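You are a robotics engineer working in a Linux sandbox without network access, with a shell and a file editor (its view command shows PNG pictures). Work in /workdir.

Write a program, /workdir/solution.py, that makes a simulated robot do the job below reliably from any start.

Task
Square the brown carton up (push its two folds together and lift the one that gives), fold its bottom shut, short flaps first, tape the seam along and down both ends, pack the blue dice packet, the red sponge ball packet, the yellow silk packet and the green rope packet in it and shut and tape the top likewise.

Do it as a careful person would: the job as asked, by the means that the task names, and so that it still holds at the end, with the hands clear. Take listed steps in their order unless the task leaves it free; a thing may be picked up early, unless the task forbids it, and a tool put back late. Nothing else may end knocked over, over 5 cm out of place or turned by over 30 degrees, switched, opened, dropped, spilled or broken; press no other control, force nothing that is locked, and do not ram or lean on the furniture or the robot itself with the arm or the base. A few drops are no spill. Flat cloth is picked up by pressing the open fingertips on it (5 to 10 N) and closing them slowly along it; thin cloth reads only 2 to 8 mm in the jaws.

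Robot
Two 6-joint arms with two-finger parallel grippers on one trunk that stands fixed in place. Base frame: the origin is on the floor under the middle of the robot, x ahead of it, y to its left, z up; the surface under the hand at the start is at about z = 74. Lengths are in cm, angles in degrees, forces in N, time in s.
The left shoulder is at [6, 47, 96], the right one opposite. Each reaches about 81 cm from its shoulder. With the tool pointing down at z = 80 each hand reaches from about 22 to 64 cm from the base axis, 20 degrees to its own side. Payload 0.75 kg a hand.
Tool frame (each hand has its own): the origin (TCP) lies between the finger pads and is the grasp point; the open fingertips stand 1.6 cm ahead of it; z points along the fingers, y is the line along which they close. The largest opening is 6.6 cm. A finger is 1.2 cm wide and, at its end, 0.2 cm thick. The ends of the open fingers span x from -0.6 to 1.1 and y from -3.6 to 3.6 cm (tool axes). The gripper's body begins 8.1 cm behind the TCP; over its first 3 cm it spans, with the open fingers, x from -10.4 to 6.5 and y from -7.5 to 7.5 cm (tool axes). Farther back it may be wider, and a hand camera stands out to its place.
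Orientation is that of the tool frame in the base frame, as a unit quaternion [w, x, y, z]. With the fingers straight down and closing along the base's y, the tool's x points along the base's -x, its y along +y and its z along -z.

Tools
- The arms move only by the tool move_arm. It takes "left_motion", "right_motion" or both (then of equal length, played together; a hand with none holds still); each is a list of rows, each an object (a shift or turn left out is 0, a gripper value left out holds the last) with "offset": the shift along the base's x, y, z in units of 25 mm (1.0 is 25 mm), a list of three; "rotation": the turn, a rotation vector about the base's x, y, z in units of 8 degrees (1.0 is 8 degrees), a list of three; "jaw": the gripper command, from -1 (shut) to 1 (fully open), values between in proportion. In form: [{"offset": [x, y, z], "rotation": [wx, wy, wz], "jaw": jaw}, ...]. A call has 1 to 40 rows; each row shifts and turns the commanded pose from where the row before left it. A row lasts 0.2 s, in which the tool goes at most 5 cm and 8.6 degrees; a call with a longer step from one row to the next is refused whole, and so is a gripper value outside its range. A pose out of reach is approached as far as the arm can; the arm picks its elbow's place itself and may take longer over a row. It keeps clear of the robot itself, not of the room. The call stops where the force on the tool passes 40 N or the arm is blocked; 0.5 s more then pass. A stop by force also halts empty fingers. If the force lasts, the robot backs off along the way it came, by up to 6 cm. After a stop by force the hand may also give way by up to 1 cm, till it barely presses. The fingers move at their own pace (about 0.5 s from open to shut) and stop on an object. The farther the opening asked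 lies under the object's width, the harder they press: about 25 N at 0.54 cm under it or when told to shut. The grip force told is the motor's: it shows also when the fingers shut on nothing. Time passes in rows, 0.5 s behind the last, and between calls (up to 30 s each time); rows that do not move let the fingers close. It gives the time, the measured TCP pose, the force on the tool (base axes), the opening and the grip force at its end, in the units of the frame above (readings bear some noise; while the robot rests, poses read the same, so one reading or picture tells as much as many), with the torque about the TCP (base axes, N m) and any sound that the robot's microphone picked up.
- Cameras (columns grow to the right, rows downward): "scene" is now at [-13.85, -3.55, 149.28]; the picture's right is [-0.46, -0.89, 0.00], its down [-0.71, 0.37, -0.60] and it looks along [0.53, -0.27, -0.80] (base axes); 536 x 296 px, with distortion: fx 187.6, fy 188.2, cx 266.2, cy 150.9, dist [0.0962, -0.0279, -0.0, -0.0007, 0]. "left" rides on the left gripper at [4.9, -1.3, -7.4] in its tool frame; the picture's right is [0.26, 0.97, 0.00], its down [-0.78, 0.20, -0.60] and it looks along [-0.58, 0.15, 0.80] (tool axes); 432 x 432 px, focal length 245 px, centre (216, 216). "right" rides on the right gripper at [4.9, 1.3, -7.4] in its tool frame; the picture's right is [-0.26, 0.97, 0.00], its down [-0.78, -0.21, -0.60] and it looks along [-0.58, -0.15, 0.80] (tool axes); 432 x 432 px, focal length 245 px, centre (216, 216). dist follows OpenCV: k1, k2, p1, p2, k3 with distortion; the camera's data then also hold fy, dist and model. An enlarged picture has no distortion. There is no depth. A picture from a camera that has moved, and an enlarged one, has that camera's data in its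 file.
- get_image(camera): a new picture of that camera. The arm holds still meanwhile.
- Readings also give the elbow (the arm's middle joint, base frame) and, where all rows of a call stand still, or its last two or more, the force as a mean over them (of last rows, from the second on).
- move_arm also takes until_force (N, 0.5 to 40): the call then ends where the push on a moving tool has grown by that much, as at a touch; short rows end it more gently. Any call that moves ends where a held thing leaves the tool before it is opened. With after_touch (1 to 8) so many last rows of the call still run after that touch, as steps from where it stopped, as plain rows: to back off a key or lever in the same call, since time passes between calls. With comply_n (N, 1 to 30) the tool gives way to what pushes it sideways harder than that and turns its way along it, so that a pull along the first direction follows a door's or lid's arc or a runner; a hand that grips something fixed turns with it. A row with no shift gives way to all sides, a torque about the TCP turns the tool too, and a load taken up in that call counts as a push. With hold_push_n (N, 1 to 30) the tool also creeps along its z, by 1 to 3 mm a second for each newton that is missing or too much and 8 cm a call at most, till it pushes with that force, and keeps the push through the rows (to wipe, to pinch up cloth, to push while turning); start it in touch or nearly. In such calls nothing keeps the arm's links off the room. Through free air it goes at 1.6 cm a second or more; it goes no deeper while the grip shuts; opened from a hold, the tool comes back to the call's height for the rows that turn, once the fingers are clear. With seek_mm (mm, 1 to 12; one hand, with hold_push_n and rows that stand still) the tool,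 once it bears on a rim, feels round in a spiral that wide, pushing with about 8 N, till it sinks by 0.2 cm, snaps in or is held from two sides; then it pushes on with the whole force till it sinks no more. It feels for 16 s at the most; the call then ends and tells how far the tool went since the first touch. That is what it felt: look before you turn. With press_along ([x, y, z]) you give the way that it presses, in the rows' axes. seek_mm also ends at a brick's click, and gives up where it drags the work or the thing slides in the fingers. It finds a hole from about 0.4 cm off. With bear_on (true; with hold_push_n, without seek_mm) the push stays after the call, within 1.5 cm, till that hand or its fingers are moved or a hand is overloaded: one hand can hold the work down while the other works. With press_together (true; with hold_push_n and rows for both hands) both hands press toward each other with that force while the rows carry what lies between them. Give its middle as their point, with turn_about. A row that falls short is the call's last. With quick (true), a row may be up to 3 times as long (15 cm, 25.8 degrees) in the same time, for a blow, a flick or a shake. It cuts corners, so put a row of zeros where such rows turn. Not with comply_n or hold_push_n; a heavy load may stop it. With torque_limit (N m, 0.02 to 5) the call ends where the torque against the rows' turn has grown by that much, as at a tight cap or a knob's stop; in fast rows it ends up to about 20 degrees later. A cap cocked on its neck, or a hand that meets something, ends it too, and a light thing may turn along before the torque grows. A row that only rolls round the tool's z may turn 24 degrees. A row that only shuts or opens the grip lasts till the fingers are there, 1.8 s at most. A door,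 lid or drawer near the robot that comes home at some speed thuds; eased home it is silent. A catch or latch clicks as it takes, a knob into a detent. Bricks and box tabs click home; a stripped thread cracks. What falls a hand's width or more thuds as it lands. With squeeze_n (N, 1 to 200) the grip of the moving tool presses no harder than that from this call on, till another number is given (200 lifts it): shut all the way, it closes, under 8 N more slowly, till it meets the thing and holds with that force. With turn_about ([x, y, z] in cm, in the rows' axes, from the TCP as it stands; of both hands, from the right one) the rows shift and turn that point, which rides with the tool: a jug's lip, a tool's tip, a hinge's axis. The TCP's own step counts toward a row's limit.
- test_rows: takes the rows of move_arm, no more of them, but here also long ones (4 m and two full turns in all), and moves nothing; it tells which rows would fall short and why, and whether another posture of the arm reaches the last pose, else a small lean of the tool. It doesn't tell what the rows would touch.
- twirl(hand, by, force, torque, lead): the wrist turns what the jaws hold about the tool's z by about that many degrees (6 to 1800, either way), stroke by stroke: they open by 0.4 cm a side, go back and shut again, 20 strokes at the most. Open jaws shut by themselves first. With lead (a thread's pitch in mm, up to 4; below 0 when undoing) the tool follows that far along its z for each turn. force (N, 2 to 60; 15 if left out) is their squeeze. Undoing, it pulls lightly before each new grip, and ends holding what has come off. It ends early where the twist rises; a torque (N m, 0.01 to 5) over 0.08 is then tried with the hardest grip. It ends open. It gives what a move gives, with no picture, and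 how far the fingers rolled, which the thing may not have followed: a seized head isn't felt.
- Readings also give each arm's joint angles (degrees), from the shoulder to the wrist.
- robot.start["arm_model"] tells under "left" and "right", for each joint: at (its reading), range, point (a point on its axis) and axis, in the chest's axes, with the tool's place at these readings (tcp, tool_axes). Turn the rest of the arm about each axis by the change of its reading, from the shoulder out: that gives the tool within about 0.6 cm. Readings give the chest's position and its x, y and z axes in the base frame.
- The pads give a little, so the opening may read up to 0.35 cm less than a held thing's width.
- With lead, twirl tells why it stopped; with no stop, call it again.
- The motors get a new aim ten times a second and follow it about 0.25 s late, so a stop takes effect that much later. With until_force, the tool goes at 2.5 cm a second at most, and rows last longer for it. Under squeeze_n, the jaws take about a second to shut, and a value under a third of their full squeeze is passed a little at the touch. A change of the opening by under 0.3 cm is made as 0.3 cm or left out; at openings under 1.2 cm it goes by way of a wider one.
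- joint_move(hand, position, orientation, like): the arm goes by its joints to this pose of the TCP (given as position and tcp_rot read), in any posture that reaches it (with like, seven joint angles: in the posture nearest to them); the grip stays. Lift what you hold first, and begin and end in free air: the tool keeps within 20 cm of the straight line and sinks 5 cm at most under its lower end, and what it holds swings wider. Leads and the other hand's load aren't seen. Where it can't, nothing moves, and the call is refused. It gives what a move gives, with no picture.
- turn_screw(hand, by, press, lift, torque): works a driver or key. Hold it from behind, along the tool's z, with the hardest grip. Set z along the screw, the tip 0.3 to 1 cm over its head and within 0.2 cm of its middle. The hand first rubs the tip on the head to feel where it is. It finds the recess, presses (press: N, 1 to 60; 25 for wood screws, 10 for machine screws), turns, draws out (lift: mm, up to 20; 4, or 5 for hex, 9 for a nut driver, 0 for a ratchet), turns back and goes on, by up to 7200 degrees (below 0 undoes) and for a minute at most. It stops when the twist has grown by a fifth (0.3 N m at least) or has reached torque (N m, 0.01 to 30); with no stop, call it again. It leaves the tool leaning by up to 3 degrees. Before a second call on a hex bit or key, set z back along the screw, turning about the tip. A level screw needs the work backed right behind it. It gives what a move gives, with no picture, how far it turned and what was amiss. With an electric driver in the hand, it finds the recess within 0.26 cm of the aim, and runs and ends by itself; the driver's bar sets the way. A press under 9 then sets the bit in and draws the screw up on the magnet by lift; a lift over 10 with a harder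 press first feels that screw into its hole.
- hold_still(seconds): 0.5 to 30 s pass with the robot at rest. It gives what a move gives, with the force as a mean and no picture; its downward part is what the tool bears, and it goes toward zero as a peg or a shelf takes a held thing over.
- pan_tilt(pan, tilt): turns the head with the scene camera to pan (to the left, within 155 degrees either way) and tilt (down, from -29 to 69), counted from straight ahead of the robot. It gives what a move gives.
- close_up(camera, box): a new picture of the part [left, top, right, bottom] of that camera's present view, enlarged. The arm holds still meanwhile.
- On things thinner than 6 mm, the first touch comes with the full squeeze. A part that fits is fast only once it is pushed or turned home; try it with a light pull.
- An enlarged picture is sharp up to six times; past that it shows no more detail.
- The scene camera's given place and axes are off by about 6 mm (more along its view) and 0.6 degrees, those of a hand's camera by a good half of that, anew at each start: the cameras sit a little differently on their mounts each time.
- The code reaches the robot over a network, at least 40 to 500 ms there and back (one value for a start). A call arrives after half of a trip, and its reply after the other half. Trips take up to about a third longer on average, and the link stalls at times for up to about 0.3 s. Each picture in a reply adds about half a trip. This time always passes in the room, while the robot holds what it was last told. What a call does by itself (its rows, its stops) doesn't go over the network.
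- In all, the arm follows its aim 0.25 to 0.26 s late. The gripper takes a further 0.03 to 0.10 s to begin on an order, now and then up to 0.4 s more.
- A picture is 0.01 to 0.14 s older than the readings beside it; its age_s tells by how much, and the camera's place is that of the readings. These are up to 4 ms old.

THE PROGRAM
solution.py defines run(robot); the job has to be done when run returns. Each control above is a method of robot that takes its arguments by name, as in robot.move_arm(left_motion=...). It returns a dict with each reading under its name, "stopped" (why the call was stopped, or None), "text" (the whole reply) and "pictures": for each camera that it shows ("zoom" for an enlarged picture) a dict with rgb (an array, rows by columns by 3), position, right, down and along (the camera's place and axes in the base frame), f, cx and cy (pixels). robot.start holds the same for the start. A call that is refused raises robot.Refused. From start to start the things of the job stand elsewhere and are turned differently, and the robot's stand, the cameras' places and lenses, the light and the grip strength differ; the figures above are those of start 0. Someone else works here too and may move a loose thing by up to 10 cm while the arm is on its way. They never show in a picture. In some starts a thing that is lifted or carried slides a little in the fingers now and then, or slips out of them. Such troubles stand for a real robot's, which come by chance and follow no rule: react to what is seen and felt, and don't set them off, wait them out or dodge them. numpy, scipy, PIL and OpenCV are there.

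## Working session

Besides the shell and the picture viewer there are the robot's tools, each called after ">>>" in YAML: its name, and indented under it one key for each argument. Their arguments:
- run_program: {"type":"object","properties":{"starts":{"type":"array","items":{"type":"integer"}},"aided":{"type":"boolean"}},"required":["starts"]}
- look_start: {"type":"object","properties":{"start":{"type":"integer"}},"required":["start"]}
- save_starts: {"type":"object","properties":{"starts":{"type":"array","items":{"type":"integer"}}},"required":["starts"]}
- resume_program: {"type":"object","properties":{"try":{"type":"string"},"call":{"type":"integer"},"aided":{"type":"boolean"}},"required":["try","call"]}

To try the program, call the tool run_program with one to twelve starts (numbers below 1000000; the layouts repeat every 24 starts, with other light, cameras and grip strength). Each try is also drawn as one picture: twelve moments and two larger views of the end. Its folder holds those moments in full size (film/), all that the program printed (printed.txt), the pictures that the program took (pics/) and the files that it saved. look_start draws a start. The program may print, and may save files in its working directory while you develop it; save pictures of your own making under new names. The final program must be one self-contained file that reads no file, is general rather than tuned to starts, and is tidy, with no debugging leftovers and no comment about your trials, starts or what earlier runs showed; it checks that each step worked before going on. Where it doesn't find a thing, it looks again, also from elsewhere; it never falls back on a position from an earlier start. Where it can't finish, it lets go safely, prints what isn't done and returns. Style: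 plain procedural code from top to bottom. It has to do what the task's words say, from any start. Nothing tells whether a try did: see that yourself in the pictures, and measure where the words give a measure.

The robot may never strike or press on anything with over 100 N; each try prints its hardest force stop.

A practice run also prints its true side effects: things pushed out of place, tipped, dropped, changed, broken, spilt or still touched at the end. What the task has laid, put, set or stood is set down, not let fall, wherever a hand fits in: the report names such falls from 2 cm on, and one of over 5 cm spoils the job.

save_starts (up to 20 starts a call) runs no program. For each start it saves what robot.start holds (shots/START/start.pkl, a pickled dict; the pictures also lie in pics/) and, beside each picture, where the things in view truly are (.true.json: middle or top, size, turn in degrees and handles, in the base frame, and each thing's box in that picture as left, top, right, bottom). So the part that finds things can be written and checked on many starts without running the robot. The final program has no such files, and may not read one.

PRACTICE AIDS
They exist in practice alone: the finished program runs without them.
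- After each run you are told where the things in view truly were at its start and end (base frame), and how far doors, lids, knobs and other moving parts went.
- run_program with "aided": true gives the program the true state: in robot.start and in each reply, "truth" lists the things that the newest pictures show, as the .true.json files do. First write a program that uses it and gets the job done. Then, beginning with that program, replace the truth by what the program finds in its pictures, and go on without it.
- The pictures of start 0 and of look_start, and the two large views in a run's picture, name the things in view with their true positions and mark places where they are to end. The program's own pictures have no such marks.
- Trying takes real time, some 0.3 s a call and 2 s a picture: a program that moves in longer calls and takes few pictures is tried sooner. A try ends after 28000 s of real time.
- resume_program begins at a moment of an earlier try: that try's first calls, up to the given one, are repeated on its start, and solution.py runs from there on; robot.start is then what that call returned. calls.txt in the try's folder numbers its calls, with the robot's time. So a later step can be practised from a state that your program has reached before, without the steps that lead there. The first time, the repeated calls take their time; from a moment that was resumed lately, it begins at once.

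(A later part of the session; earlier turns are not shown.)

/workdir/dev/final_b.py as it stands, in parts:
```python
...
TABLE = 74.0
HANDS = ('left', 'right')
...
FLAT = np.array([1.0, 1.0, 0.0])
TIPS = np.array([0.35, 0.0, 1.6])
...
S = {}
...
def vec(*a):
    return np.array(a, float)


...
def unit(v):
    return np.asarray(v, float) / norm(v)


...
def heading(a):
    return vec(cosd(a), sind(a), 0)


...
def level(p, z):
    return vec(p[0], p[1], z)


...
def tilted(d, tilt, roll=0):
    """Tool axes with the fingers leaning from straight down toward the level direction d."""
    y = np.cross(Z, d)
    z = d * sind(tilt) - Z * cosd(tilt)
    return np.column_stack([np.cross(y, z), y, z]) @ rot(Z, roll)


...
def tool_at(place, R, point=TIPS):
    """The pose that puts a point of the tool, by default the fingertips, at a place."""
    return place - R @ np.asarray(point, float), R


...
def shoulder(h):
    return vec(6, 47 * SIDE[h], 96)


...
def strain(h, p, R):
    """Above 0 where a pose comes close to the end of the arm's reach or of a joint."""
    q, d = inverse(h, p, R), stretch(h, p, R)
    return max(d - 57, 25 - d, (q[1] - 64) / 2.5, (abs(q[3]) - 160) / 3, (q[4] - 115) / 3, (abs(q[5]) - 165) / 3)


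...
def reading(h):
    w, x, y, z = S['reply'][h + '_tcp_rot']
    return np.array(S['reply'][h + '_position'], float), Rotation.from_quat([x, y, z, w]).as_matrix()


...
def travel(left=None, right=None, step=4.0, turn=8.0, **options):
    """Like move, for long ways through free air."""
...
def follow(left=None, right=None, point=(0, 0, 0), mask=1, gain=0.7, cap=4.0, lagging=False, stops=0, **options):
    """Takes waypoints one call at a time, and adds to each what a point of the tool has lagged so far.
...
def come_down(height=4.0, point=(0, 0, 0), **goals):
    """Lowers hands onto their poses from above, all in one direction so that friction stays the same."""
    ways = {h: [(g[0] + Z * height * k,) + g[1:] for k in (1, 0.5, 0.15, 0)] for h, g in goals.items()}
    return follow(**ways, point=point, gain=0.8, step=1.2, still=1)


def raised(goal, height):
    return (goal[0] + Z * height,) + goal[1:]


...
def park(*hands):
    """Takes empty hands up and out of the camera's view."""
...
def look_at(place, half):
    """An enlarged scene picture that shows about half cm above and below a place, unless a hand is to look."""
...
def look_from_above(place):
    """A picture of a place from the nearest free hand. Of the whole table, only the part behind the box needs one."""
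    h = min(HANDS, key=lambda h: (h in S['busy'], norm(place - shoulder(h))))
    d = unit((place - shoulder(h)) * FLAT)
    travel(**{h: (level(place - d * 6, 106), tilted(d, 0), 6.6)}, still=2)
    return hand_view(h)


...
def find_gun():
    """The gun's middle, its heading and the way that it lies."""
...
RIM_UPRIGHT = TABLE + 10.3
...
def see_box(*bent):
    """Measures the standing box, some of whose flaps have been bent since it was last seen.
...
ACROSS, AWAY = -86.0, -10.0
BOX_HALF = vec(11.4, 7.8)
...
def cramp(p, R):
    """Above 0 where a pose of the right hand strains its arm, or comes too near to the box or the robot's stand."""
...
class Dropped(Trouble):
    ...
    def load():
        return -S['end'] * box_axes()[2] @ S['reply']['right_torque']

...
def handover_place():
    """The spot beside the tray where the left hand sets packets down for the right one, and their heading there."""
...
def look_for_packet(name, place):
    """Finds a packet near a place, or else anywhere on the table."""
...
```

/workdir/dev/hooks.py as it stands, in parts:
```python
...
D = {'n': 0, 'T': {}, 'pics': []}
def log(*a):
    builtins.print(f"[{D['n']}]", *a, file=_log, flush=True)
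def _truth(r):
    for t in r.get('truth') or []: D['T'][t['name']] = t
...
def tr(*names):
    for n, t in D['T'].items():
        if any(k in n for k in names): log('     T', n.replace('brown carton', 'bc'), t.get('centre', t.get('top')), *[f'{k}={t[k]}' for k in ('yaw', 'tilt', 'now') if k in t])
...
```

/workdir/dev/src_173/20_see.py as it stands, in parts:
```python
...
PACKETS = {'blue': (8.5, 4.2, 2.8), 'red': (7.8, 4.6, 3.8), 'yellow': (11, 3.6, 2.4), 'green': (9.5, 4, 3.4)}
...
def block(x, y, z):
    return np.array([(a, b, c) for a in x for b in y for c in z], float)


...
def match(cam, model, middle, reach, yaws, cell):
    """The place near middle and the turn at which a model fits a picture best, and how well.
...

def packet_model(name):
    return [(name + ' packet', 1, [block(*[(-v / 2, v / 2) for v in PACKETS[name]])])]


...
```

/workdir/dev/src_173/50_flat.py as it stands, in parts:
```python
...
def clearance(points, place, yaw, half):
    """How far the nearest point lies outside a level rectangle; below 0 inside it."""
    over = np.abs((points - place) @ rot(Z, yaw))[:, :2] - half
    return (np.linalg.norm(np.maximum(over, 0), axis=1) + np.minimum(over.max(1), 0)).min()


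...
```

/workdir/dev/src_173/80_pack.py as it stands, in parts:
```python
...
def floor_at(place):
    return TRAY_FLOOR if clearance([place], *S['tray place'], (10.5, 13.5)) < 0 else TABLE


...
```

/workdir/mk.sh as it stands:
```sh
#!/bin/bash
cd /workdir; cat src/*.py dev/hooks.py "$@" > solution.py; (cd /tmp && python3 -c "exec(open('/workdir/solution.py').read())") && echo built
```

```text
truly, at the start (base frame, cm): brown carton middle [45.3, -10.4, 74.2], turned -117.0 degrees; blue dice packet middle [42.4, 29.5, 76.0], turned 178.0 degrees; brown carton inside top [41.3, -8.4, 81.8], turned -117.0 degrees; red sponge ball packet middle [47.4, 22.6, 76.5], turned 173.0 degrees; yellow silk packet middle [41.8, 16.4, 75.8], turned 177.0 degrees; green rope packet middle [45.3, 9.9, 76.3], turned 172.0 degrees; stock tray middle [44.1, 19.8, 74.6], turned 175.0 degrees; brown carton left bottom flap middle [39.3, -3.4, 74.8], turned to 0.0 degrees (shut 90.0, open 0.0); brown carton back bottom flap middle [30.5, -19.6, 75.1], turned to 0.0 degrees (shut 90.0, open 0.0); brown carton front bottom flap middle [37.4, -6.3, 74.2], turned to 0.0 degrees (shut 90.0, open 0.0); brown carton back wall middle [38.4, -23.7, 75.1], turned to 178.0 degrees (shut 90.0, open 0.0); brown carton left wall middle [46.9, -7.3, 74.8], turned to 2.0 degrees (shut 90.0, open 0.0); brown carton back top flap middle [46.3, -27.8, 75.1], turned to 0.0 degrees (shut 90.0, open 0.0); brown carton front top flap middle [53.2, -14.5, 74.2], turned to 0.0 degrees (shut 90.0, open 0.0); brown carton left top flap middle [54.4, -11.2, 74.8], turned to 0.0 degrees (shut 90.0, open 0.0); red t-shirt middle [64.4, 47.6, 79.0], its own corners (two of the hem, then the upper outer ends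) [[60.1, 37.8, 74.6], [61.9, 41.0, 74.5], [68.4, 38.0, 77.4], [66.9, 38.0, 74.8]], the middle of its top edge [66.6, 53.4, 82.3], 12% lying open
truly, at the end (base frame, cm): brown carton middle [37.3, -23.6, 79.2], turned 170.0 degrees; green rope packet middle [33.0, -18.8, 76.4], turned -12.0 degrees; brown carton front top flap middle [37.9, -19.8, 84.3], turned to 89.9 degrees (shut 90.0, open 0.0); red tape gun middle [50.8, -43.1, 76.9], turned 7.0 degrees; brown carton right top flap middle [31.6, -15.0, 83.9], turned to 90.0 degrees (shut 90.0, open 0.0); brown carton left top flap middle [46.1, -17.2, 83.9], turned to 90.0 degrees (shut 90.0, open 0.0); brown carton right wall middle [27.8, -14.2, 79.2], turned to 92.1 degrees (shut 90.0, open 0.0); red t-shirt middle [64.4, 47.6, 79.0], its own corners (two of the hem, then the upper outer ends) [[60.1, 37.8, 74.6], [61.9, 41.0, 74.5], [68.4, 38.0, 77.4], [66.9, 38.0, 74.8]], the middle of its top edge [66.6, 53.4, 82.3], 12% lying open; brown carton back top flap middle [39.8, -12.3, 84.3], turned to 90.3 degrees (shut 90.0, open 0.0)
truly, parts that move: brown carton left bottom flap turns from 90 (shut) to 0 (open) degrees: 0 at the start, 0 to 163.6 on the way, 89.7 at the end; brown carton back bottom flap turns from 90 (shut) to 0 (open) degrees: 0 at the start, -5.6 to 90.4 on the way, 90 at the end; brown carton front bottom flap turns from 90 (shut) to 0 (open) degrees: 0 at the start, -2.1 to 90.4 on the way, 90 at the end; brown carton back wall turns from 90 (shut) to 0 (open) degrees: 178 at the start, 45 to 178 on the way, 87.9 at the end; brown carton left wall turns from 90 (shut) to 0 (open) degrees: 2 at the start, 2 to 135 on the way, 92.1 at the end; brown carton back top flap turns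 from 90 (shut) to 0 (open) degrees: 0 at the start, -54 to 90.3 on the way, 90.3 at the end; brown carton front top flap turns from 90 (shut) to 0 (open) degrees: 0 at the start, -57.9 to 90.3 on the way, 89.9 at the end; brown carton left top flap turns from 90 (shut) to 0 (open) degrees: 0 at the start, 0 to 146.6 on the way, 90 at the end

start 2023: the program ran to its end; ended at 2125 s after 1121 calls; force stops 0; side effects: none; picture: runs/178_start2023/film.png
truly, at the start (base frame, cm): blue dice packet middle [58.5, 12.1, 76.0], turned 92.0 degrees; brown carton inside top [38.5, -17.0, 81.8], turned -90.0 degrees; red sponge ball packet middle [51.8, 6.7, 76.5], turned 86.0 degrees; yellow silk packet middle [45.4, 11.9, 75.8], turned 91.0 degrees; green rope packet middle [39.1, 8.1, 76.3], turned 86.0 degrees; brown carton back bottom flap middle [34.1, -32.0, 75.1], turned to 0.0 degrees (shut 90.0, open 0.0); brown carton front bottom flap middle [34.1, -17.0, 74.2], turned to 0.0 degrees (shut 90.0, open 0.0); brown carton left bottom flap middle [34.5, -13.5, 74.8], turned to 0.0 degrees (shut 90.0, open 0.0); brown carton back wall middle [43.0, -32.0, 75.1], turned to 178.0 degrees (shut 90.0, open 0.0); brown carton left wall middle [43.0, -13.5, 74.8], turned to 2.0 degrees (shut 90.0, open 0.0); brown carton back top flap middle [51.9, -32.0, 75.1], turned to 0.0 degrees (shut 90.0, open 0.0); brown carton front top flap middle [51.9, -17.0, 74.2], turned to 0.0 degrees (shut 90.0, open 0.0); brown carton left top flap middle [51.5, -13.5, 74.8], turned to 0.0 degrees (shut 90.0, open 0.0); stock tray middle [48.9, 9.8, 74.6], turned 89.0 degrees; red tape gun middle [51.0, -53.0, 76.9], turned 10.0 degrees
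truly, at the end (base frame, cm): brown carton middle [38.5, -23.5, 79.2], turned 166.0 degrees; blue dice packet middle [45.1, -21.0, 76.1], turned 167.0 degrees; red tape gun middle [50.9, -52.5, 76.9], turned 9.0 degrees; brown carton front top flap middle [39.4, -19.8, 84.3], turned to 90.2 degrees (shut 90.0, open 0.0); brown carton right top flap middle [33.1, -14.2, 83.9], turned to 90.0 degrees (shut 90.0, open 0.0); brown carton left top flap middle [47.4, -17.8, 83.9], turned to 90.1 degrees (shut 90.0, open 0.0); brown carton right wall middle [29.4, -13.3, 79.2], turned to 89.1 degrees (shut 90.0, open 0.0); brown carton back top flap middle [41.1, -12.2, 84.3], turned to 90.3 degrees (shut 90.0, open 0.0)
truly, parts that move: brown carton back bottom flap turns from 90 (shut) to 0 (open) degrees: 0 at the start, -4.2 to 90.8 on the way, 90 at the end; brown carton front bottom flap turns from 90 (shut) to 0 (open) degrees: 0 at the start, -2.3 to 90.8 on the way, 90 at the end; brown carton left bottom flap turns from 90 (shut) to 0 (open) degrees: 0 at the start, 0 to 172 on the way, 89.7 at the end; brown carton back wall turns from 90 (shut) to 0 (open) degrees: 178 at the start, 45 to 178 on the way, 90.9 at the end; brown carton left wall turns from 90 (shut) to 0 (open) degrees: 2 at the start, 2 to 135 on the way, 89.1 at the end; brown carton back top flap turns from 90 (shut) to 0 (open) degrees: 0 at the start, -52.7 to 90.3 on the way, 90.3 at the end; brown carton front top flap turns from 90 (shut) to 0 (open) degrees: 0 at the start, -56.5 to 90.3 on the way, 90.2 at the end; brown carton left top flap turns from 90 (shut) to 0 (open) degrees: 0 at the start, 0 to 146.5 on the way, 90.1 at the end
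```

```bash
cd /workdir; cat src/80_pack.py; ls runs/178_start2021/pics | grep png | sort -n | awk -F_ '$1>530' | tr '\n' ' '; cat dev/tp.py
```

```text
# ---------------------------------------------------------------- packing

# The corner of the box that each packet goes to, along and across it. The two low ones share an end.
CORNERS = {'yellow': (1, 1), 'blue': (1, -1), 'red': (-1, 1), 'green': (-1, -1)}
BOX_FLOOR = TABLE + 0.75


def handover_place():
    """The spot beside the tray where the left hand sets packets down for the right one, and their heading there."""
    def cost(p):
        yaw = bearing(p - shoulder('left'))
        faults = [1.5 - clearance(S['tray'], p, yaw, (5.5, 4)), S['edge'] + 7 - p[0],
                  strain('left', p, tilted(heading(yaw), 30)) / 3,
                  strain('right', p - heading(yaw) * 2.3, tilted(heading(yaw), 8)) + 0.5]
        return np.maximum(faults, 0).sum() - 0.05 * p[1]

    p = min((vec(x, y, TABLE + 2.5) for x in range(30, 46) for y in range(-22, 1)), key=cost)
    return level(p, TABLE), bearing(p - shoulder('left'))


def grip_height(name):
    """How far above a packet's middle the jaws take it."""
    height = PACKETS[name][2]
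    return max(height - 0.9, 2.1) - height / 2


def floor_at(place):
    return TRAY_FLOOR if clearance([place], *S['tray place'], (10.5, 13.5)) < 0 else TABLE


def packet_near(h, name, place, yaw):
    """A packet as a hand's camera sees it near a place, or None."""
    cam = hand_view(h)
    place, yaw, _ = match(cam, packet_model(name), place, 4, yaw + np.arange(-30, 31, 6), 0.25)
    place, yaw, score = match(cam, packet_model(name), place, 1, yaw + np.arange(-5, 5.1, 1), 0.16)
    return (place, yaw) if score > 0.3 else None


def holds(h):
    return 1.8 < gap(h) < 5.4


def pick(h, name, found, grip, wary):
    """Looks at a packet from close by and takes it in the pose that grip gives. True if it is held.

    A wary hand gives up where its camera does not show the packet at its place.
    """
    def back(k, aside=0.0):
        p, R = grip(*found)
        return p + unit(Z - R[:, 2]) * k + R[:, 0] * aside, R, PACKETS[name][1] + 1.9 if wary else 6.6

    travel(**{h: [(level(back(9)[0], 97),) + back(9)[1:], back(9, 2.5 * (h == 'right'))]}, still=1)
    seen = packet_near(h, name, *found)
    if seen and norm(seen[0] - found[0]) < 2.5:
        found = seen
    elif wary:
        return False
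    follow(**{h: [back(k) for k in (7, 5.8, 4.8)]}, gain=0.8, step=1.2, still=1)
    seen = packet_near(h, name, *found)
    if wary and not (seen and abs((seen[0] - found[0]) @ back(0)[1][:, 1]) < 0.8 and norm(seen[0] - found[0]) < 2):
        return False
    follow(**{h: [back(k) for k in (3, 1.2, 0)]}, gain=0.8, step=1.2, still=1, lagging=True)
    DBG('down', at=found[0], half=14)
    jaws(h, 0, 4)
    if not holds(h):
        jaws(h, 6.6)
    return holds(h)


def lift(h):
    shift(**{h: Z * 3}, step=1)
    shift(**{h: Z * 7}, step=2)


def lower(h, goal, height):
    """Lowers a held packet from a height onto its place. False if it meets something before it is there."""
    if follow(**{h: [raised(goal, z) for z in (height, height - 1.5, 3, 1.5)]}, gain=0.8, step=1.2, still=1):
        shift(**{h: Z * (goal[0] - pose(h)[0])[2]}, step=0.4, until_force=14)
    DBG('set', at=goal[0], half=20)
    log('   lowered', pose(h)[0] - goal[0])
    return pose(h)[0][2] < goal[0][2] + 1.5


def release(h):
    jaws(h, gap(h) + 1.3)
    shift(**{h: -aim(h)[1][:, 2] * 4}, step=1)


def tray_way():
    """The direction of the tray's length that leads away from the left shoulder."""
    middle, yaw = S['tray place']
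    return heading(wrap(yaw + 90, 180, bearing(middle - shoulder('left'))))


def draw_near(name, place):
    """Hooks the left fingertips behind a packet at the far end of the tray and draws it past the tray's middle."""
    _, width, height = PACKETS[name]
    way = tray_way()
    goal = S['tray place'][0] - way * 5

    def hook(p, turn, tilt):
        spot = level(p + way * (width / 2 + 3), TRAY_FLOOR + max(1.5, height - 1.4))
        return tool_at(spot, tilted(heading(bearing(way) + turn), tilt), finger_front(0)) + (3.5,)

    turn, tilt = easiest('left', [(-2.5 * k, 42 + k) for k in range(12)], lambda option: [hook(place, *option)])
    travel(left=raised(hook(place, turn, tilt), 14))
    come_down(5, left=hook(place, turn, tilt), point=TIPS)
    DBG('hook', turn, tilt, at=place, half=16)
    follow(left=[hook(place + (goal - place) * t, turn * (1 - t), tilt) for t in np.linspace(0, 1, 9)[1:]],
           point=TIPS, gain=0.6, lagging=True, step=0.7)
    DBG('drawn', at=place, half=16)
    shift(left=Z * 4 + way * 2, step=1)
    park('left')


def left_grip(name, option, place, yaw):
    """The left hand's pose at a packet. For reach it tilts, then twists, leans and keeps to the packet's near end."""
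    tilt, twist, lean, back = option
    yaw = wrap(yaw, 180, bearing(place - shoulder('left')))
    side = np.sign(wrap(bearing(place - shoulder('left')) - yaw))
    d = heading(yaw + side * twist)
    return place + Z * grip_height(name) - heading(yaw) * back, rot(d, side * lean) @ tilted(d, tilt)


def fetch(name, found, wary):
    """Brings a packet to the handover spot with the left hand. True if it has left its place."""
    spot, spot_yaw = S['handover']

    def leaving(option):
        height = PACKETS[name][2] / 2 + grip_height(name)
        return spot + Z * height - heading(spot_yaw) * option[3], tilted(heading(spot_yaw), option[0])

    options = [(tilt, 0, 0, 0) for tilt in range(20, 37, 4)] + [(36, 0, 0, 1), (36, 0, 0, 2)]
    options += [(36 + 6 * k, 15 * k, 12 * k, 2) for k in np.linspace(0.1, 1, 10)]
    option = easiest('left', options, lambda o: [left_grip(name, o, *found), leaving(o)])
    DBG('fetch', option)
    held = pick('left', name, found, lambda *packet: left_grip(name, option, *packet), wary)
    if held:
        lift('left')
        travel(left=raised(leaving(option), 9), step=3, turn=6)
        if holds('left'):
            lower('left', leaving(option), 7)
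            release('left')
    park('left')
    return held


def right_grip(name, place, yaw):
    """The right hand's pose at a packet that points along yaw: off its middle, so that the hand fits into the box."""
    d = heading(yaw)
    return place + Z * grip_height(name) + d * (6.15 - PACKETS[name][0] / 2), tilted(d, -8)


def print_in_hand():
    """The right hand's picture without its light and shade, which leaves the print on a held packet."""
    light = colours(hand_view('right')['rgb'])['light']
    return cv2.GaussianBlur(light, (0, 0), 2) - cv2.GaussianBlur(light, (0, 0), 8)


def still_sits(taken):
    """Whether a held packet's print lies within about 7 mm of where it was when it was taken."""
    fit = cv2.matchTemplate(print_in_hand()[:250, 80:290], taken[60:190, 140:230], cv2.TM_CCOEFF_NORMED)
    off = vec(*np.unravel_index(fit.argmax(), fit.shape)) - 60
    log('   sits', round(float(fit.max()), 2), off)
    return fit.max() > 0.4 and norm(off) < 22


def shows_in_box(name):
    """Whether the right hand's camera, held over the box, shows a packet's colour on the box's floor."""
    cam = hand_view('right')
    floor = plan_view(cam, colours(cam['rgb'])[name + ' packet'], level(S['box']['rim'], BOX_FLOOR + 2.5), (14, 21), 0.5)
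    log('   in box', name, floor.sum() / 4)
    return floor.sum() / 4 > 8


def put_in(name, found, wary):
    """Takes a packet with the right hand and sets it down in its corner of the box.

    One that has slid in the jaws would not fit there, so it goes back to be taken anew. The way over the flaps is
    high enough for it.
    """
    rim, u, w = box_axes()
    along, across = CORNERS[name]
    goal = (level(rim + u * along * 3.8 + w * across * 3, BOX_FLOOR + PACKETS[name][2] / 2 + grip_height(name) + 0.6),
            rot(u, across * 14) @ tilted(-along * u, -8))
    if pick('right', name, found, lambda place, yaw: right_grip(name, place, wrap(yaw, 180, found[1])), wary):
        source, taken = pose('right'), print_in_hand()
        inward = unit((shoulder('right') - source[0]) * FLAT)
        way = [(level(source[0], 97), source[1]), (level(source[0] + inward * 4, 103), source[1])]
        lift('right')
        travel(right=way + [raised(goal, 25), raised(goal, 16)], step=3, turn=6)
        placed = holds('right') and (not wary or still_sits(taken)) and lower('right', goal, 11)
        if placed:
            release('right')
        shift(right=Z * (goal[0][2] + 25 - aim('right')[0][2]), step=2)
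        if not placed and holds('right'):
            travel(right=way[::-1] + [raised(source, 9)], step=3, turn=6)
            lower('right', source, 7)
            release('right')
        else:
            jaws('right', 6.6)
            if shows_in_box(name):
                S['packed'].add(name)
    park('right')


def look_for_packet(name, place):
    """Finds a packet near a place, or else anywhere on the table."""
    found = find_packet(name, place, 11, floor_at(place)) or insist(
        f'the {name} packet', find_packet, name, vec(44, -5, 0), (26, 38), TABLE)
    if floor_at(found[0]) != floor_at(place):
        found = find_packet(name, found[0], 3, floor_at(found[0])) or found
    return found


def pack_one(name):
    """Takes a packet from wherever it lies now one step nearer to the box, till it is inside."""
    place, spot, stays = S['packets'][name][0], S['handover'][0], 0
    for attempt in range(12):
        last = place
        place, yaw = look_for_packet(name, place)
        stays = stays + 1 if attempt and norm(place - last) < 1 else 0
        yaw = min((yaw, yaw + 180), key=lambda a: cramp(*right_grip(name, place, a)))
        on_table, handy = floor_at(place) == TABLE, cramp(*right_grip(name, place, yaw)) < 2.2
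        far = (strain('left', *left_grip(name, (28, 0, 0, 0), place, yaw)) > 0
               and (place - S['tray place'][0]) @ tray_way() > 2)
        if clearance([place], S['box']['rim'], S['box']['yaw'], BOX_HALF) < 0:
            S['packed'].add(name)
        elif on_table and 3 < norm((place - spot) * FLAT) < 13 and stays % 2 == handy:
            drag(place + Z * PACKETS[name][2] / 2, spot)
        elif on_table and handy:
            see_box()
            put_in(name, (place, yaw), stays < 4)
        elif not on_table and far and len(S['packed']) == 3 and stays < 2:
            draw_near(name, place)
        elif fetch(name, (place, yaw), stays < 2):
            place = spot
        if name in S['packed']:
            return
    raise Trouble(f'I cannot get the {name} packet into the box')


def pack():
    S['handover'] = handover_place()
    move_box(vec(42, S['handover'][0][1] - 21.5, 0), ACROSS, 3)
    S['packets'] = {name: look_for_packet(name, place) for name, (place, _) in S['packets'].items()}
    for name in sorted(PACKETS, key=lambda n: S['packets'][n][0] @ tray_way()):
        pack_one(name)
    see_box()
571_zoom.png 591_zoom.png 610_zoom.png 630_zoom.png 631_zoom.png 633_zoom.png 634_zoom.png 635_zoom.png 636_zoom.png 637_zoom.png 638_zoom.png 639_zoom.png 640_zoom.png 641_zoom.png 643_left.png 647_left.png 664_zoom.png 665_zoom.png 666_zoom.png 668_right.png 672_right.png 678_right.png 684_right.png 686_zoom.png 687_zoom.png 688_zoom.png 690_right.png 693_zoom.png 694_zoom.png 695_zoom.png 697_right.png 700_zoom.png 701_zoom.png 702_zoom.png 705_right.png 708_zoom.png 709_zoom.png 710_zoom.png 712_right.png 715_zoom.png 716_zoom.png 717_zoom.png 719_right.png 723_right.png 728_right.png 742_right.png 744_zoom.png 745_zoom.png 747_left.png 751_left.png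 768_zoom.png 769_zoom.png 770_zoom.png 772_right.png 776_right.png 782_right.png 787_right.png 797_right.png 799_zoom.png 800_zoom.png 802_left.png 806_left.png 824_zoom.png 825_zoom.png 826_zoom.png 828_right.png 832_right.png 837_right.png 841_right.png 851_right.png 853_zoom.png 854_zoom.png 872_zoom.png 873_zoom.png 875_left.png 879_left.png 896_zoom.png 897_zoom.png 898_zoom.png 900_right.png 904_right.png 909_right.png 915_right.png 925_right.png 927_zoom.png 947_zoom.png 969_zoom.png 989_zoom.png 1006_zoom.png 1024_zoom.png 1042_zoom.png 1062_zoom.png 1079_zoom.png 1097_zoom.png 1117_zoom.png 1135_zoom.png 1152_zoom.png 1157_zoom.png 1158_zoom.png 1174_zoom.png 1175_zoom.png import sys,cv2,numpy as np,glob
# usage: tp.py rundir cols n1 n2 ...
d=sys.argv[1]; cols=int(sys.argv[2]); ims=[]
for n in sys.argv[3:]:
    f=glob.glob(f'/workdir/runs/{d}/pics/{int(n):03d}_*.png')[0]
    im=cv2.imread(f); h=296*1.0/im.shape[0]; im=cv2.resize(im,None,fx=h,fy=h); c=np.zeros((296,536,3),np.uint8); c[:im.shape[0],:min(536,im.shape[1])]=im[:296,:536]
    cv2.putText(c,n,(5,18),0,0.6,(0,255,255),2); ims.append(c)
while len(ims)%cols: ims.append(np.zeros_like(ims[0]))
cv2.imwrite('/workdir/view/a.png',np.vstack([np.hstack(ims[i:i+cols]) for i in range(0,len(ims),cols)]))
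```

```bash
cd /workdir && python3 dev/tp.py 178_start2021 3 666 678 684 688 702 717 728 742 797 851 925 927 && sed -n '660,745p' runs/178_start2021/calls.txt | awk '{printf "%s:%s ", $1, $2}'
```

```text
660:1158.2 661:1158.3 662:1158.4 663:1168.0 664:1168.1 665:1169.5 666:1170.7 667:1171.9 668:1171.9 669:1173.2 670:1174.3 671:1175.5 672:1177.3 673:1177.3 674:1178.8 675:1180.2 676:1188.0 677:1189.8 678:1191.1 679:1193.1 680:1194.3 681:1195.6 682:1197.0 683:1198.6 684:1201.5 685:1203.1 686:1203.2 687:1206.6 688:1206.6 689:1206.7 690:1211.8 691:1211.8 692:1213.1 693:1214.0 694:1215.0 695:1215.1 696:1216.3 697:1217.5 698:1218.7 699:1220.4 700:1221.6 701:1223.0 702:1225.9 703:1227.2 704:1228.2 705:1229.6 706:1230.8 707:1232.1 708:1234.5 709:1236.1 710:1238.3 711:1242.4 712:1242.5 713:1242.6 714:1242.7 715:1251.1 716:1251.2 717:1252.6 718:1253.8 719:1255.0 720:1255.0 721:1256.5 722:1257.7 723:1258.9 724:1260.7 725:1260.8 726:1262.2 727:1263.5 728:1272.2 729:1275.8 730:1275.8 731:1277.7 732:1278.8 733:1280.8 734:1282.0 735:1283.3 736:1284.9 737:1286.5 738:1289.4 739:1290.8 740:1290.8 741:1294.3 742:1294.3 743:1294.5 744:1299.3 745:1299.3 
```

View /workdir/view/a.png

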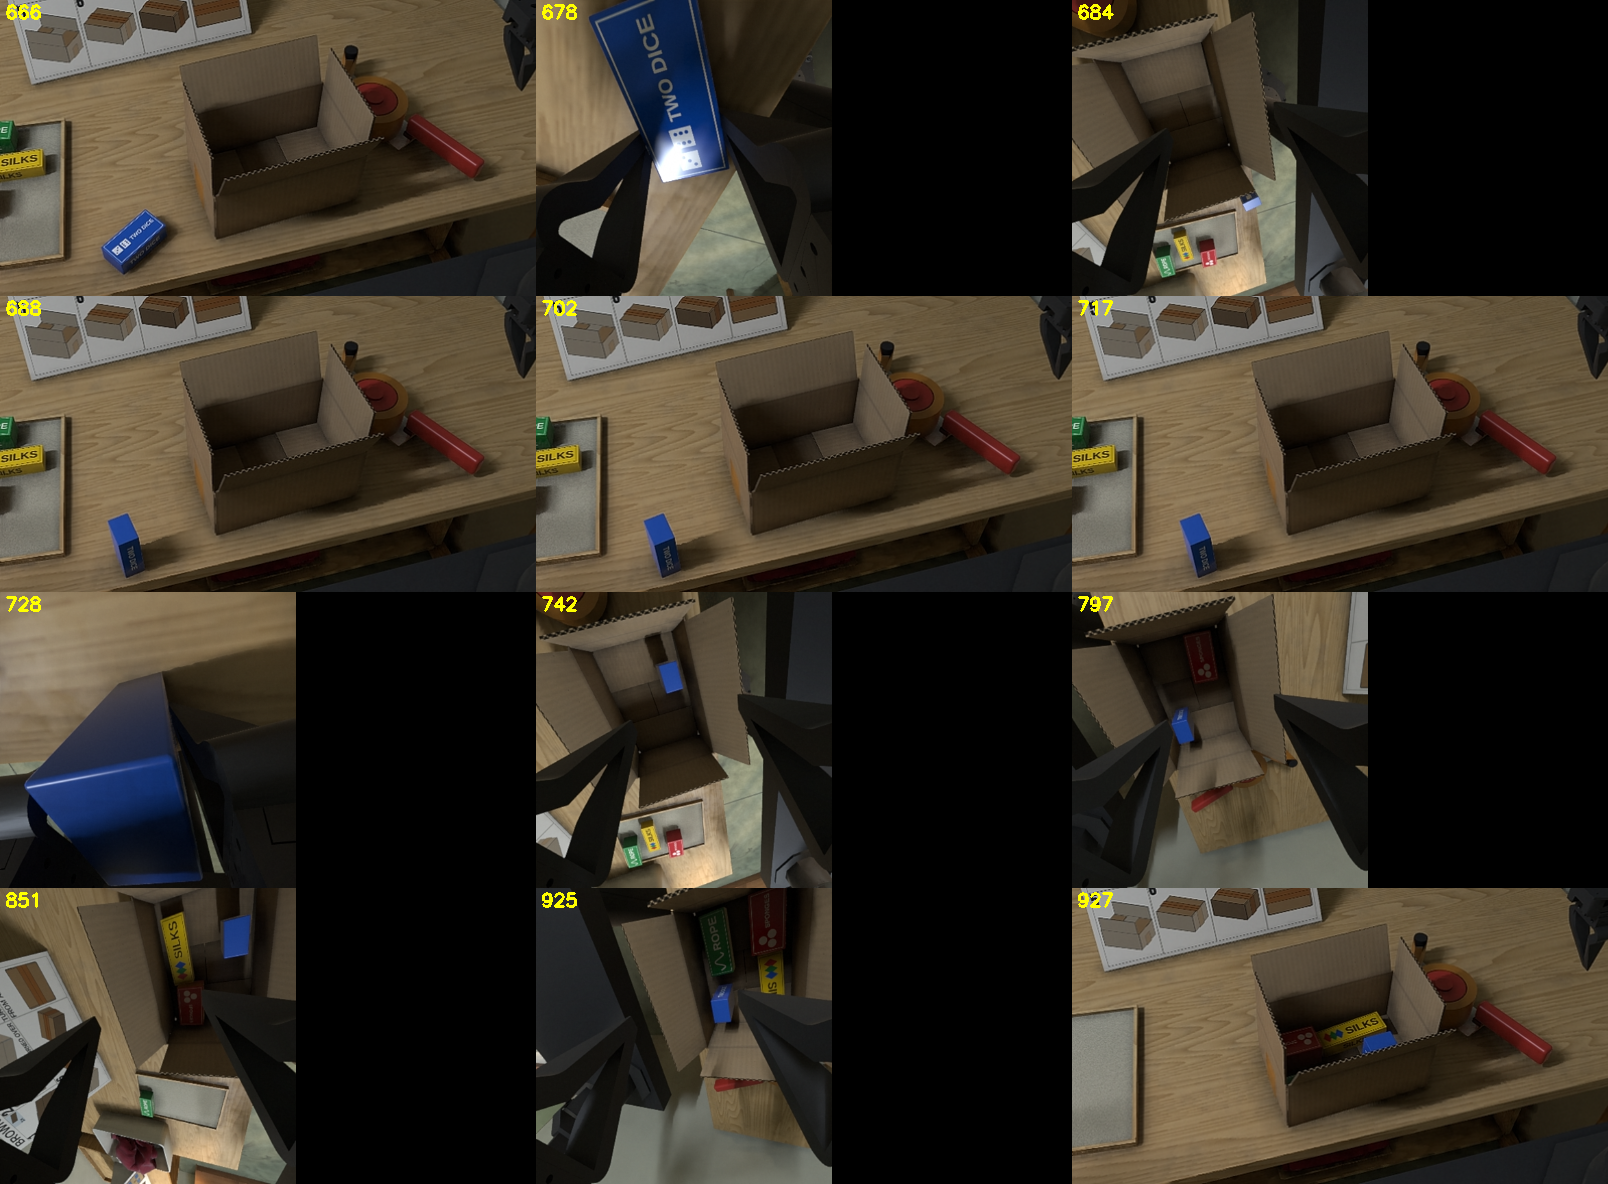

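```bash
cd /workdir && cp -r src dev/src_177 && grep -n "^def clearance" -A8 src/50_flat.py; grep -n "^def insist" -A16 src/*.py | cut -d- -f3-; grep -n "^def autoresume" -A22 dev/hooks.py; grep -n "^def stage" -A12 dev/hooks.py
python3 - <<'P'
s=open('src/20_see.py').read()
s=s.replace('''def packet_model(name):
    return [(name + ' packet', 1, [block(*[(-v / 2, v / 2) for v in PACKETS[name]])])]
''','''def packet_model(name, standing=False):
    sizes = PACKETS[name][::-1] if standing else PACKETS[name]
    return [(name + ' packet', 1, [block(*[(-v / 2, v / 2) for v in sizes])])]
''')
open('src/20_see.py','w').write(s)
s=open('src/80_pack.py').read()
s=s.replace('''def pack_one(name):''','''def on_its_end(name, place, yaw):
    """The middle of a packet that stands on its end and the heading of its thin side, or None if it lies flat.

    The scene camera cannot tell the two apart, so a hand looks from above.
    """
    model, middle = packet_model(name, standing=True), level(place, floor_at(place) + PACKETS[name][0] / 2)
    middle = match(look_at(place, 10), model, middle, 6, range(0, 180, 10), 0.2)[0]
    cam = look_from_above(middle)
    park(*HANDS)
    lying = match(cam, packet_model(name), place, 2, yaw + np.arange(-10, 11, 5), 0.2)
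    standing = match(cam, model, middle, 2, range(0, 180, 6), 0.2)
    log('   on end', lying, standing)
    return standing[:2] if standing[2] > max(0.3, lying[2] + 0.1) else None


def lay_flat(name, middle, yaw):
    """Tips a standing packet over with the shut fingertips, to a side where there is room for it."""
    length = PACKETS[name][0]

    def room(d):
        end = middle + d * (length + 1)
        tray = clearance([end], *S['tray place'], (10.5, 13.5)) * (1 if floor_at(middle) == TABLE else -1)
        return min(0, end[0] - S['edge'], tray, clearance([end], S['box']['rim'], S['box']['yaw'], BOX_HALF))

    def push(h, R):
        return [tool_at(middle + Z * (length / 2 - 2) + d * k, R) + (0,) for k in (-5, -2, 1, 4)]

    def fault(h, R):
        return max(cramp(p, R) if h == 'right' else max(0, strain(h, p, R)) for p, _, _ in push(h, R)) + 1 + R[2, 2]

    d = max((heading(yaw + a) for a in (0, 180, 90, 270)), key=room)
    options = [('right', tilted(heading(a), tilt)) for a in range(-30, 196, 15) for tilt in (0, 12, 24, 36)]
    options += [('left', tilted(unit((middle - shoulder('left')) * FLAT), tilt)) for tilt in range(0, 51, 10)]
    h, R = min(options, key=lambda option: fault(*option))
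    way = push(h, R)
    log('   lay flat', h, d, fault(h, R))
    travel(**{h: raised(way[0], 20)})
    come_down(8, **{h: way[0]}, point=TIPS)
    follow(**{h: way[1:]}, point=TIPS, lagging=True, step=0.5)
    park(h)


def pack_one(name):''')
s=s.replace('''        if clearance([place], S['box']['rim'], S['box']['yaw'], BOX_HALF) < 0:
            S['packed'].add(name)
        elif on_table and 3''','''        if clearance([place], S['box']['rim'], S['box']['yaw'], BOX_HALF) < 0:
            S['packed'].add(name)
        elif stays in (1, 3) and (standing := on_its_end(name, place, yaw)):
            lay_flat(name, *standing)
        elif on_table and 3''')
open('src/80_pack.py','w').write(s)
P
python3 --version; ./go.sh room
```

```text
16:def clearance(points, place, yaw, half):
17-    """How far the nearest point lies outside a level rectangle; below 0 inside it."""
18-    over = np.abs((points - place) @ rot(Z, yaw))[:, :2] - half
19-    return (np.linalg.norm(np.maximum(over, 0), axis=1) + np.minimum(over.max(1), 0)).min()
20-
21-
22-def survey():
23-    """Finds the table's edge, the packets, the tray and the gun."""
24-    cam = look_at(vec(45, -15, TABLE), 34)
src/50_flat.py:38:def insist(what, find, *args):
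    """Looks for a thing, once more with the hands out of the way, and then with a hand's camera."""
    free = [h for h in HANDS if h not in S['busy']]
    found = find(*args)
    if found is None:
        park(*free)
        found = find(*args)
    if found is None and free:
        S['hand looks'] = True
        found = find(*args)
        S['hand looks'] = False
        park(*free)
    if found is None:
        raise Trouble(f'I cannot find {what}')
    return found


92:def autoresume(robot):
93-    best = None
94-    for f in glob.glob('/workdir/runs/*/ck_*.pkl'):
95-        d, name = f.rsplit('/', 1); name = name[3:-4]
96-        if int(d.split('/')[-1][:3]) < 55: continue
97-        l = [l for l in open(d + '/log.txt') if f'#### ck {name} t=' in l]
98-        if not l: continue
99-        dt = abs(float(l[-1].split(' t=')[1]) - robot.start['time_s'])
100-        if dt > 8: continue
101-        s, dd = pickle.load(open(f, 'rb'))
102-        e = sum(norm(vec(*w) - robot.start[h + '_position']) for h, w in zip(HANDS, dd.get('where', [s['aim'][h][0] for h in HANDS]))) + 0.1 * dt
103-        if best is None or e < best[0]: best = (e, s, dd, d, name)
104-    e, s, dd, d, name = best
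105-    S.update(crept=set(), bearing={}); S['hand looks'] = False; S.update(s); S.get('box', {}).setdefault('strip', False); D.update(dd); S['robot'] = robot; S['reply'] = robot.start; _truth(robot.start); log(d[14:], name, f'{e:.2f}')
106-    return name
107-
108-def true_box():
109-    T = D['T']; a = vec(*T['brown carton']['centre']); c = T['brown carton']; b = S['box']
110-    P = {n[13:]: t for n, t in T.items() if n.startswith('brown carton ') and n in D['seen']}
111-    yaw = wrap(c['yaw'], 180, b['yaw']); u = heading(yaw); w = np.cross(Z, u)
112-    bw = [t['now'] for n, t in P.items() if n == 'back wall'] + [180 - t['now'] for n, t in P.items() if n in ('left wall', 'right wall')]
113-    back = [vec(*P['back wall']['centre'])] if 'back wall' in P else [vec(*t['pivot']) for n, t in P.items() if n.startswith('back') and 'flap' in n and not b.get('lying')]
114-    skew = b.get('skew', 0)
81:def stage(name):
82-    D['stage'] = name; ck(name)
83-
84-def DBG(tag, *a, half=22, at=None):
85-    if not D.get('dbg'): return
86-    show(f'{tag} {[np.round(x,1).tolist() if not isinstance(x,dict) else x for x in a] if a else ""}')
87-    if D['dbg'] > 1:
88-        c = D['T'].get('brown carton'); P = at if at is not None else D.get('at', vec(40, -18, 82))
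89-        look_at(P, half)
90-    ang()
91-
92-def autoresume(robot):
93-    best = None
Python 3.13.15
built
```

>>> run_program:
  starts: [2021]
  aided: true

```text
start 2021: the program ran to its end; ended at 104 s after 68 calls; force stops 0; side effects: none; picture: runs/179_start2021/film.png
truly, at the start (base frame, cm): brown carton middle [47.1, -9.4, 74.2], turned -96.0 degrees; blue dice packet middle [40.4, 16.0, 76.0], turned -93.0 degrees; brown carton inside top [42.6, -9.0, 81.8], turned -96.0 degrees; red sponge ball packet middle [47.4, 20.9, 76.5], turned -98.0 degrees; yellow silk packet middle [53.5, 15.3, 75.8], turned -94.0 degrees; green rope packet middle [60.0, 18.6, 76.3], turned -99.0 degrees; stock tray middle [50.1, 17.6, 74.6], turned -96.0 degrees; brown carton back bottom flap middle [36.8, -23.5, 75.1], turned to 0.0 degrees (shut 90.0, open 0.0); brown carton left bottom flap middle [39.0, -5.1, 74.8], turned to 0.0 degrees (shut 90.0, open 0.0); brown carton front bottom flap middle [38.2, -8.5, 74.2], turned to 0.0 degrees (shut 90.0, open 0.0); brown carton left wall middle [47.4, -5.9, 74.8], turned to 2.0 degrees (shut 90.0, open 0.0); brown carton back wall middle [45.6, -24.3, 75.1], turned to 178.0 degrees (shut 90.0, open 0.0); brown carton left top flap middle [55.9, -6.7, 74.8], turned to 0.0 degrees (shut 90.0, open 0.0); brown carton back top flap middle [54.4, -25.2, 75.1], turned to 0.0 degrees (shut 90.0, open 0.0); brown carton front top flap middle [55.9, -10.3, 74.2], turned to 0.0 degrees (shut 90.0, open 0.0); red t-shirt middle [69.4, 42.6, 79.0], its own corners (two of the hem, then the upper outer ends) [[65.1, 32.8, 74.6], [66.9, 36.0, 74.5], [73.4, 33.0, 77.4], [71.9, 33.0, 74.8]], the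 middle of its top edge [71.6, 48.4, 82.3], 12% lying open
truly, at the end (base frame, cm): brown carton middle [47.1, -9.4, 74.2], turned -96.0 degrees; blue dice packet middle [40.4, 16.0, 76.0], turned -93.0 degrees; brown carton inside top [42.6, -9.0, 81.8], turned -96.0 degrees; red sponge ball packet middle [47.4, 20.9, 76.5], turned -98.0 degrees; yellow silk packet middle [53.5, 15.3, 75.8], turned -94.0 degrees; green rope packet middle [60.0, 18.6, 76.3], turned -99.0 degrees; brown carton right bottom flap middle [36.8, -27.0, 74.4], turned to -0.0 degrees (shut 90.0, open 0.0); brown carton back bottom flap middle [36.8, -23.5, 75.1], turned to 0.0 degrees (shut 90.0, open 0.0); red tape gun middle [55.1, -43.0, 76.9], turned 5.0 degrees; brown carton back wall middle [45.6, -24.3, 75.1], turned to 178.0 degrees (shut 90.0, open 0.0)
truly, parts that move: brown carton back bottom flap turns from 90 (shut) to 0 (open) degrees: 0 at the start, 0 to 0 on the way, 0 at the end; brown carton left bottom flap turns from 90 (shut) to 0 (open) degrees: 0 at the start, 0 to 0 on the way, 0 at the end; brown carton front bottom flap turns from 90 (shut) to 0 (open) degrees: 0 at the start, 0 to 0 on the way, 0 at the end; brown carton left wall turns from 90 (shut) to 0 (open) degrees: 2 at the start, 2 to 2 on the way, 2 at the end; brown carton back wall turns from 90 (shut) to 0 (open) degrees: 178 at the start, 178 to 178 on the way, 178 at the end; brown carton left top flap turns from 90 (shut) to 0 (open) degrees: 0 at the start, 0 to 0 on the way, 0 at the end; brown carton back top flap turns from 90 (shut) to 0 (open) degrees: 0 at the start, 0 to 0 on the way, 0 at the end; brown carton front top flap turns from 90 (shut) to 0 (open) degrees: 0 at the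 start, 0 to 0 on the way, 0 at the end
```

```bash
cd /workdir && sed -n '640,682p' runs/178_start2021/calls.txt | awk '{printf "%s:%s ", $1, $4}'; ls runs/179_start2021; cat > dev/x3.py <<'P'
def run(robot):
    s, dd = pickle.load(open('/workdir/runs/179_start2021/ck_room.pkl', 'rb'))
    S.update(s); D.update(dd); S['robot'] = robot; S['reply'] = robot.start; _truth(robot.start)
    S['aim'] = {h: reading(h) for h in HANDS}; D['stage'] = 'pack'; D['dbg'] = 1
    S['handover'] = handover_place(); S['gun'] = find_gun()[:2]
    S['box'] = dict(rim=vec(42, S['handover'][0][1] - 21.5, RIM_UPRIGHT), yaw=ACROSS, skew=0.0, flaps=vec(0, 0, -30, -30), lying=False, strip=False, taped=True)
    see_box(2, 3)
    for name in ('red', 'green'):
        log(name, on_its_end(name, *look_for_packet(name, S['packets'][name][0])))
    S['packets']['blue'] = S['handover']
    tr('packet')
    pack_one('blue'); tr('packet')
    look_at(vec(40, -15, 78), 22)
P
grep -n "S\['box'\] = dict\|S\['box'\]=dict\|lying.*True" src/50_flat.py; ./mk.sh dev/x3.py
```

```text
640:close_up 641:close_up 642:move_arm 643:get_image 644:move_arm 645:move_arm 646:close_up 647:close_up 648:close_up 649:move_arm 650:get_image 651:move_arm 652:move_arm 653:close_up 654:close_up 655:close_up 656:move_arm 657:get_image 658:move_arm 659:move_arm 660:close_up 661:close_up 662:close_up 663:move_arm 664:get_image 665:move_arm 666:move_arm 667:move_arm 668:get_image 669:move_arm 670:move_arm 671:move_arm 672:move_arm 673:get_image 674:move_arm 675:move_arm 676:move_arm 677:move_arm 678:move_arm 679:move_arm 680:move_arm 681:move_arm 682:move_arm calls.txt
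ck_room.pkl
ck_survey.pkl
film
film.png
log.txt
p0004.pkl
p0007.pkl
p0010.pkl
p0013.pkl
p0016.pkl
p0019.pkl
p0022.pkl
p0025.pkl
p0028.pkl
p0033.pkl
p0036.pkl
p0039.pkl
p0042.pkl
p0045.pkl
p0048.pkl
p0051.pkl
p0054.pkl
p0057.pkl
p0058.pkl
p0059.pkl
p0060.pkl
p0061.pkl
p0062.pkl
p0063.pkl
p0064.pkl
p0065.pkl
p0066.pkl
p0067.pkl
p0068.pkl
pics
printed.txt
solution.py
246:                                 'flaps': np.zeros(4), 'lying': True, 'strip': False, 'taped': False})
built
```

>>> resume_program:
  try: "178_start2021"
  call: 638
  aided: true

```text
start 2021: the program ran to its end; ended at 1220 s after 69 calls; force stops 0; side effects: none; picture: runs/180_start2021/film.png
truly, at the start (base frame, cm): brown carton middle [47.1, -9.4, 74.2], turned -96.0 degrees; blue dice packet middle [40.4, 16.0, 76.0], turned -93.0 degrees; brown carton inside top [42.6, -9.0, 81.8], turned -96.0 degrees; red sponge ball packet middle [47.4, 20.9, 76.5], turned -98.0 degrees; yellow silk packet middle [53.5, 15.3, 75.8], turned -94.0 degrees; green rope packet middle [60.0, 18.6, 76.3], turned -99.0 degrees; stock tray middle [50.1, 17.6, 74.6], turned -96.0 degrees; brown carton back bottom flap middle [36.8, -23.5, 75.1], turned to 0.0 degrees (shut 90.0, open 0.0); brown carton left bottom flap middle [39.0, -5.1, 74.8], turned to 0.0 degrees (shut 90.0, open 0.0); brown carton front bottom flap middle [38.2, -8.5, 74.2], turned to 0.0 degrees (shut 90.0, open 0.0); brown carton left wall middle [47.4, -5.9, 74.8], turned to 2.0 degrees (shut 90.0, open 0.0); brown carton back wall middle [45.6, -24.3, 75.1], turned to 178.0 degrees (shut 90.0, open 0.0); brown carton left top flap middle [55.9, -6.7, 74.8], turned to 0.0 degrees (shut 90.0, open 0.0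); brown carton back top flap middle [54.4, -25.2, 75.1], turned to 0.0 degrees (shut 90.0, open 0.0); brown carton front top flap middle [55.9, -10.3, 74.2], turned to 0.0 degrees (shut 90.0, open 0.0); red t-shirt middle [69.4, 42.6, 79.0], its own corners (two of the hem, then the upper outer ends) [[65.1, 32.8, 74.6], [66.9, 36.0, 74.5], [73.4, 33.0, 77.4], [71.9, 33.0, 74.8]], the middle of its top edge [71.6, 48.4, 82.3], 12% lying open
truly, at the end (base frame, cm): brown carton middle [34.2, -24.0, 79.2], turned 94.0 degrees; blue dice packet middle [38.3, -29.2, 76.1], turned 92.0 degrees; brown carton inside top [41.9, -23.5, 74.8], turned 94.0 degrees; red sponge ball packet middle [47.4, 21.1, 76.5], turned -98.0 degrees; yellow silk packet middle [53.5, 15.3, 75.8], turned -94.0 degrees; green rope packet middle [60.0, 18.6, 76.3], turned -99.0 degrees; brown carton left top flap middle [42.6, -34.9, 87.8], turned to -0.0 degrees (shut 90.0, open 0.0); brown carton front top flap middle [32.4, -24.1, 87.7], turned to -28.1 degrees (shut 90.0, open 0.0); brown carton left wall middle [42.7, -34.9, 79.3], turned to 91.8 degrees (shut 90.0, open 0.0); red tape gun middle [46.5, -45.9, 76.9], turned 25.0 degrees; brown carton left bottom flap middle [42.5, -31.1, 74.6], turned to 89.7 degrees (shut 90.0, open 0.0); brown carton back top flap middle [51.2, -23.3, 87.8], turned to -26.0 degrees (shut 90.0, open 0.0); brown carton front bottom flap middle [38.1, -23.7, 74.2], turned to 89.8 degrees (shut 90.0, open 0.0); brown carton back wall middle [49.6, -23.4, 79.3], turned to 88.2 degrees (shut 90.0, open 0.0); brown carton right top flap middle [41.1, -12.6, 87.8], turned to -0.0 degrees (shut 90.0, open 0.0); brown carton back bottom flap middle [45.8,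 -23.7, 74.2], turned to 89.9 degrees (shut 90.0, open 0.0)
truly, parts that move: brown carton back bottom flap turns from 90 (shut) to 0 (open) degrees: 0 at the start, -3.1 to 90.5 on the way, 89.9 at the end; brown carton left bottom flap turns from 90 (shut) to 0 (open) degrees: 0 at the start, 0 to 169.4 on the way, 89.7 at the end; brown carton front bottom flap turns from 90 (shut) to 0 (open) degrees: 0 at the start, -2.4 to 90.4 on the way, 89.8 at the end; brown carton left wall turns from 90 (shut) to 0 (open) degrees: 2 at the start, 2 to 135 on the way, 91.8 at the end; brown carton back wall turns from 90 (shut) to 0 (open) degrees: 178 at the start, 45 to 178 on the way, 88.2 at the end; brown carton left top flap turns from 90 (shut) to 0 (open) degrees: 0 at the start, 0 to 0 on the way, -0 at the end; brown carton back top flap turns from 90 (shut) to 0 (open) degrees: 0 at the start, -52.8 to 2.9 on the way, -26 at the end; brown carton front top flap turns from 90 (shut) to 0 (open) degrees: 0 at the start, -60.8 to 5.6 on the way, -28.1 at the end
```

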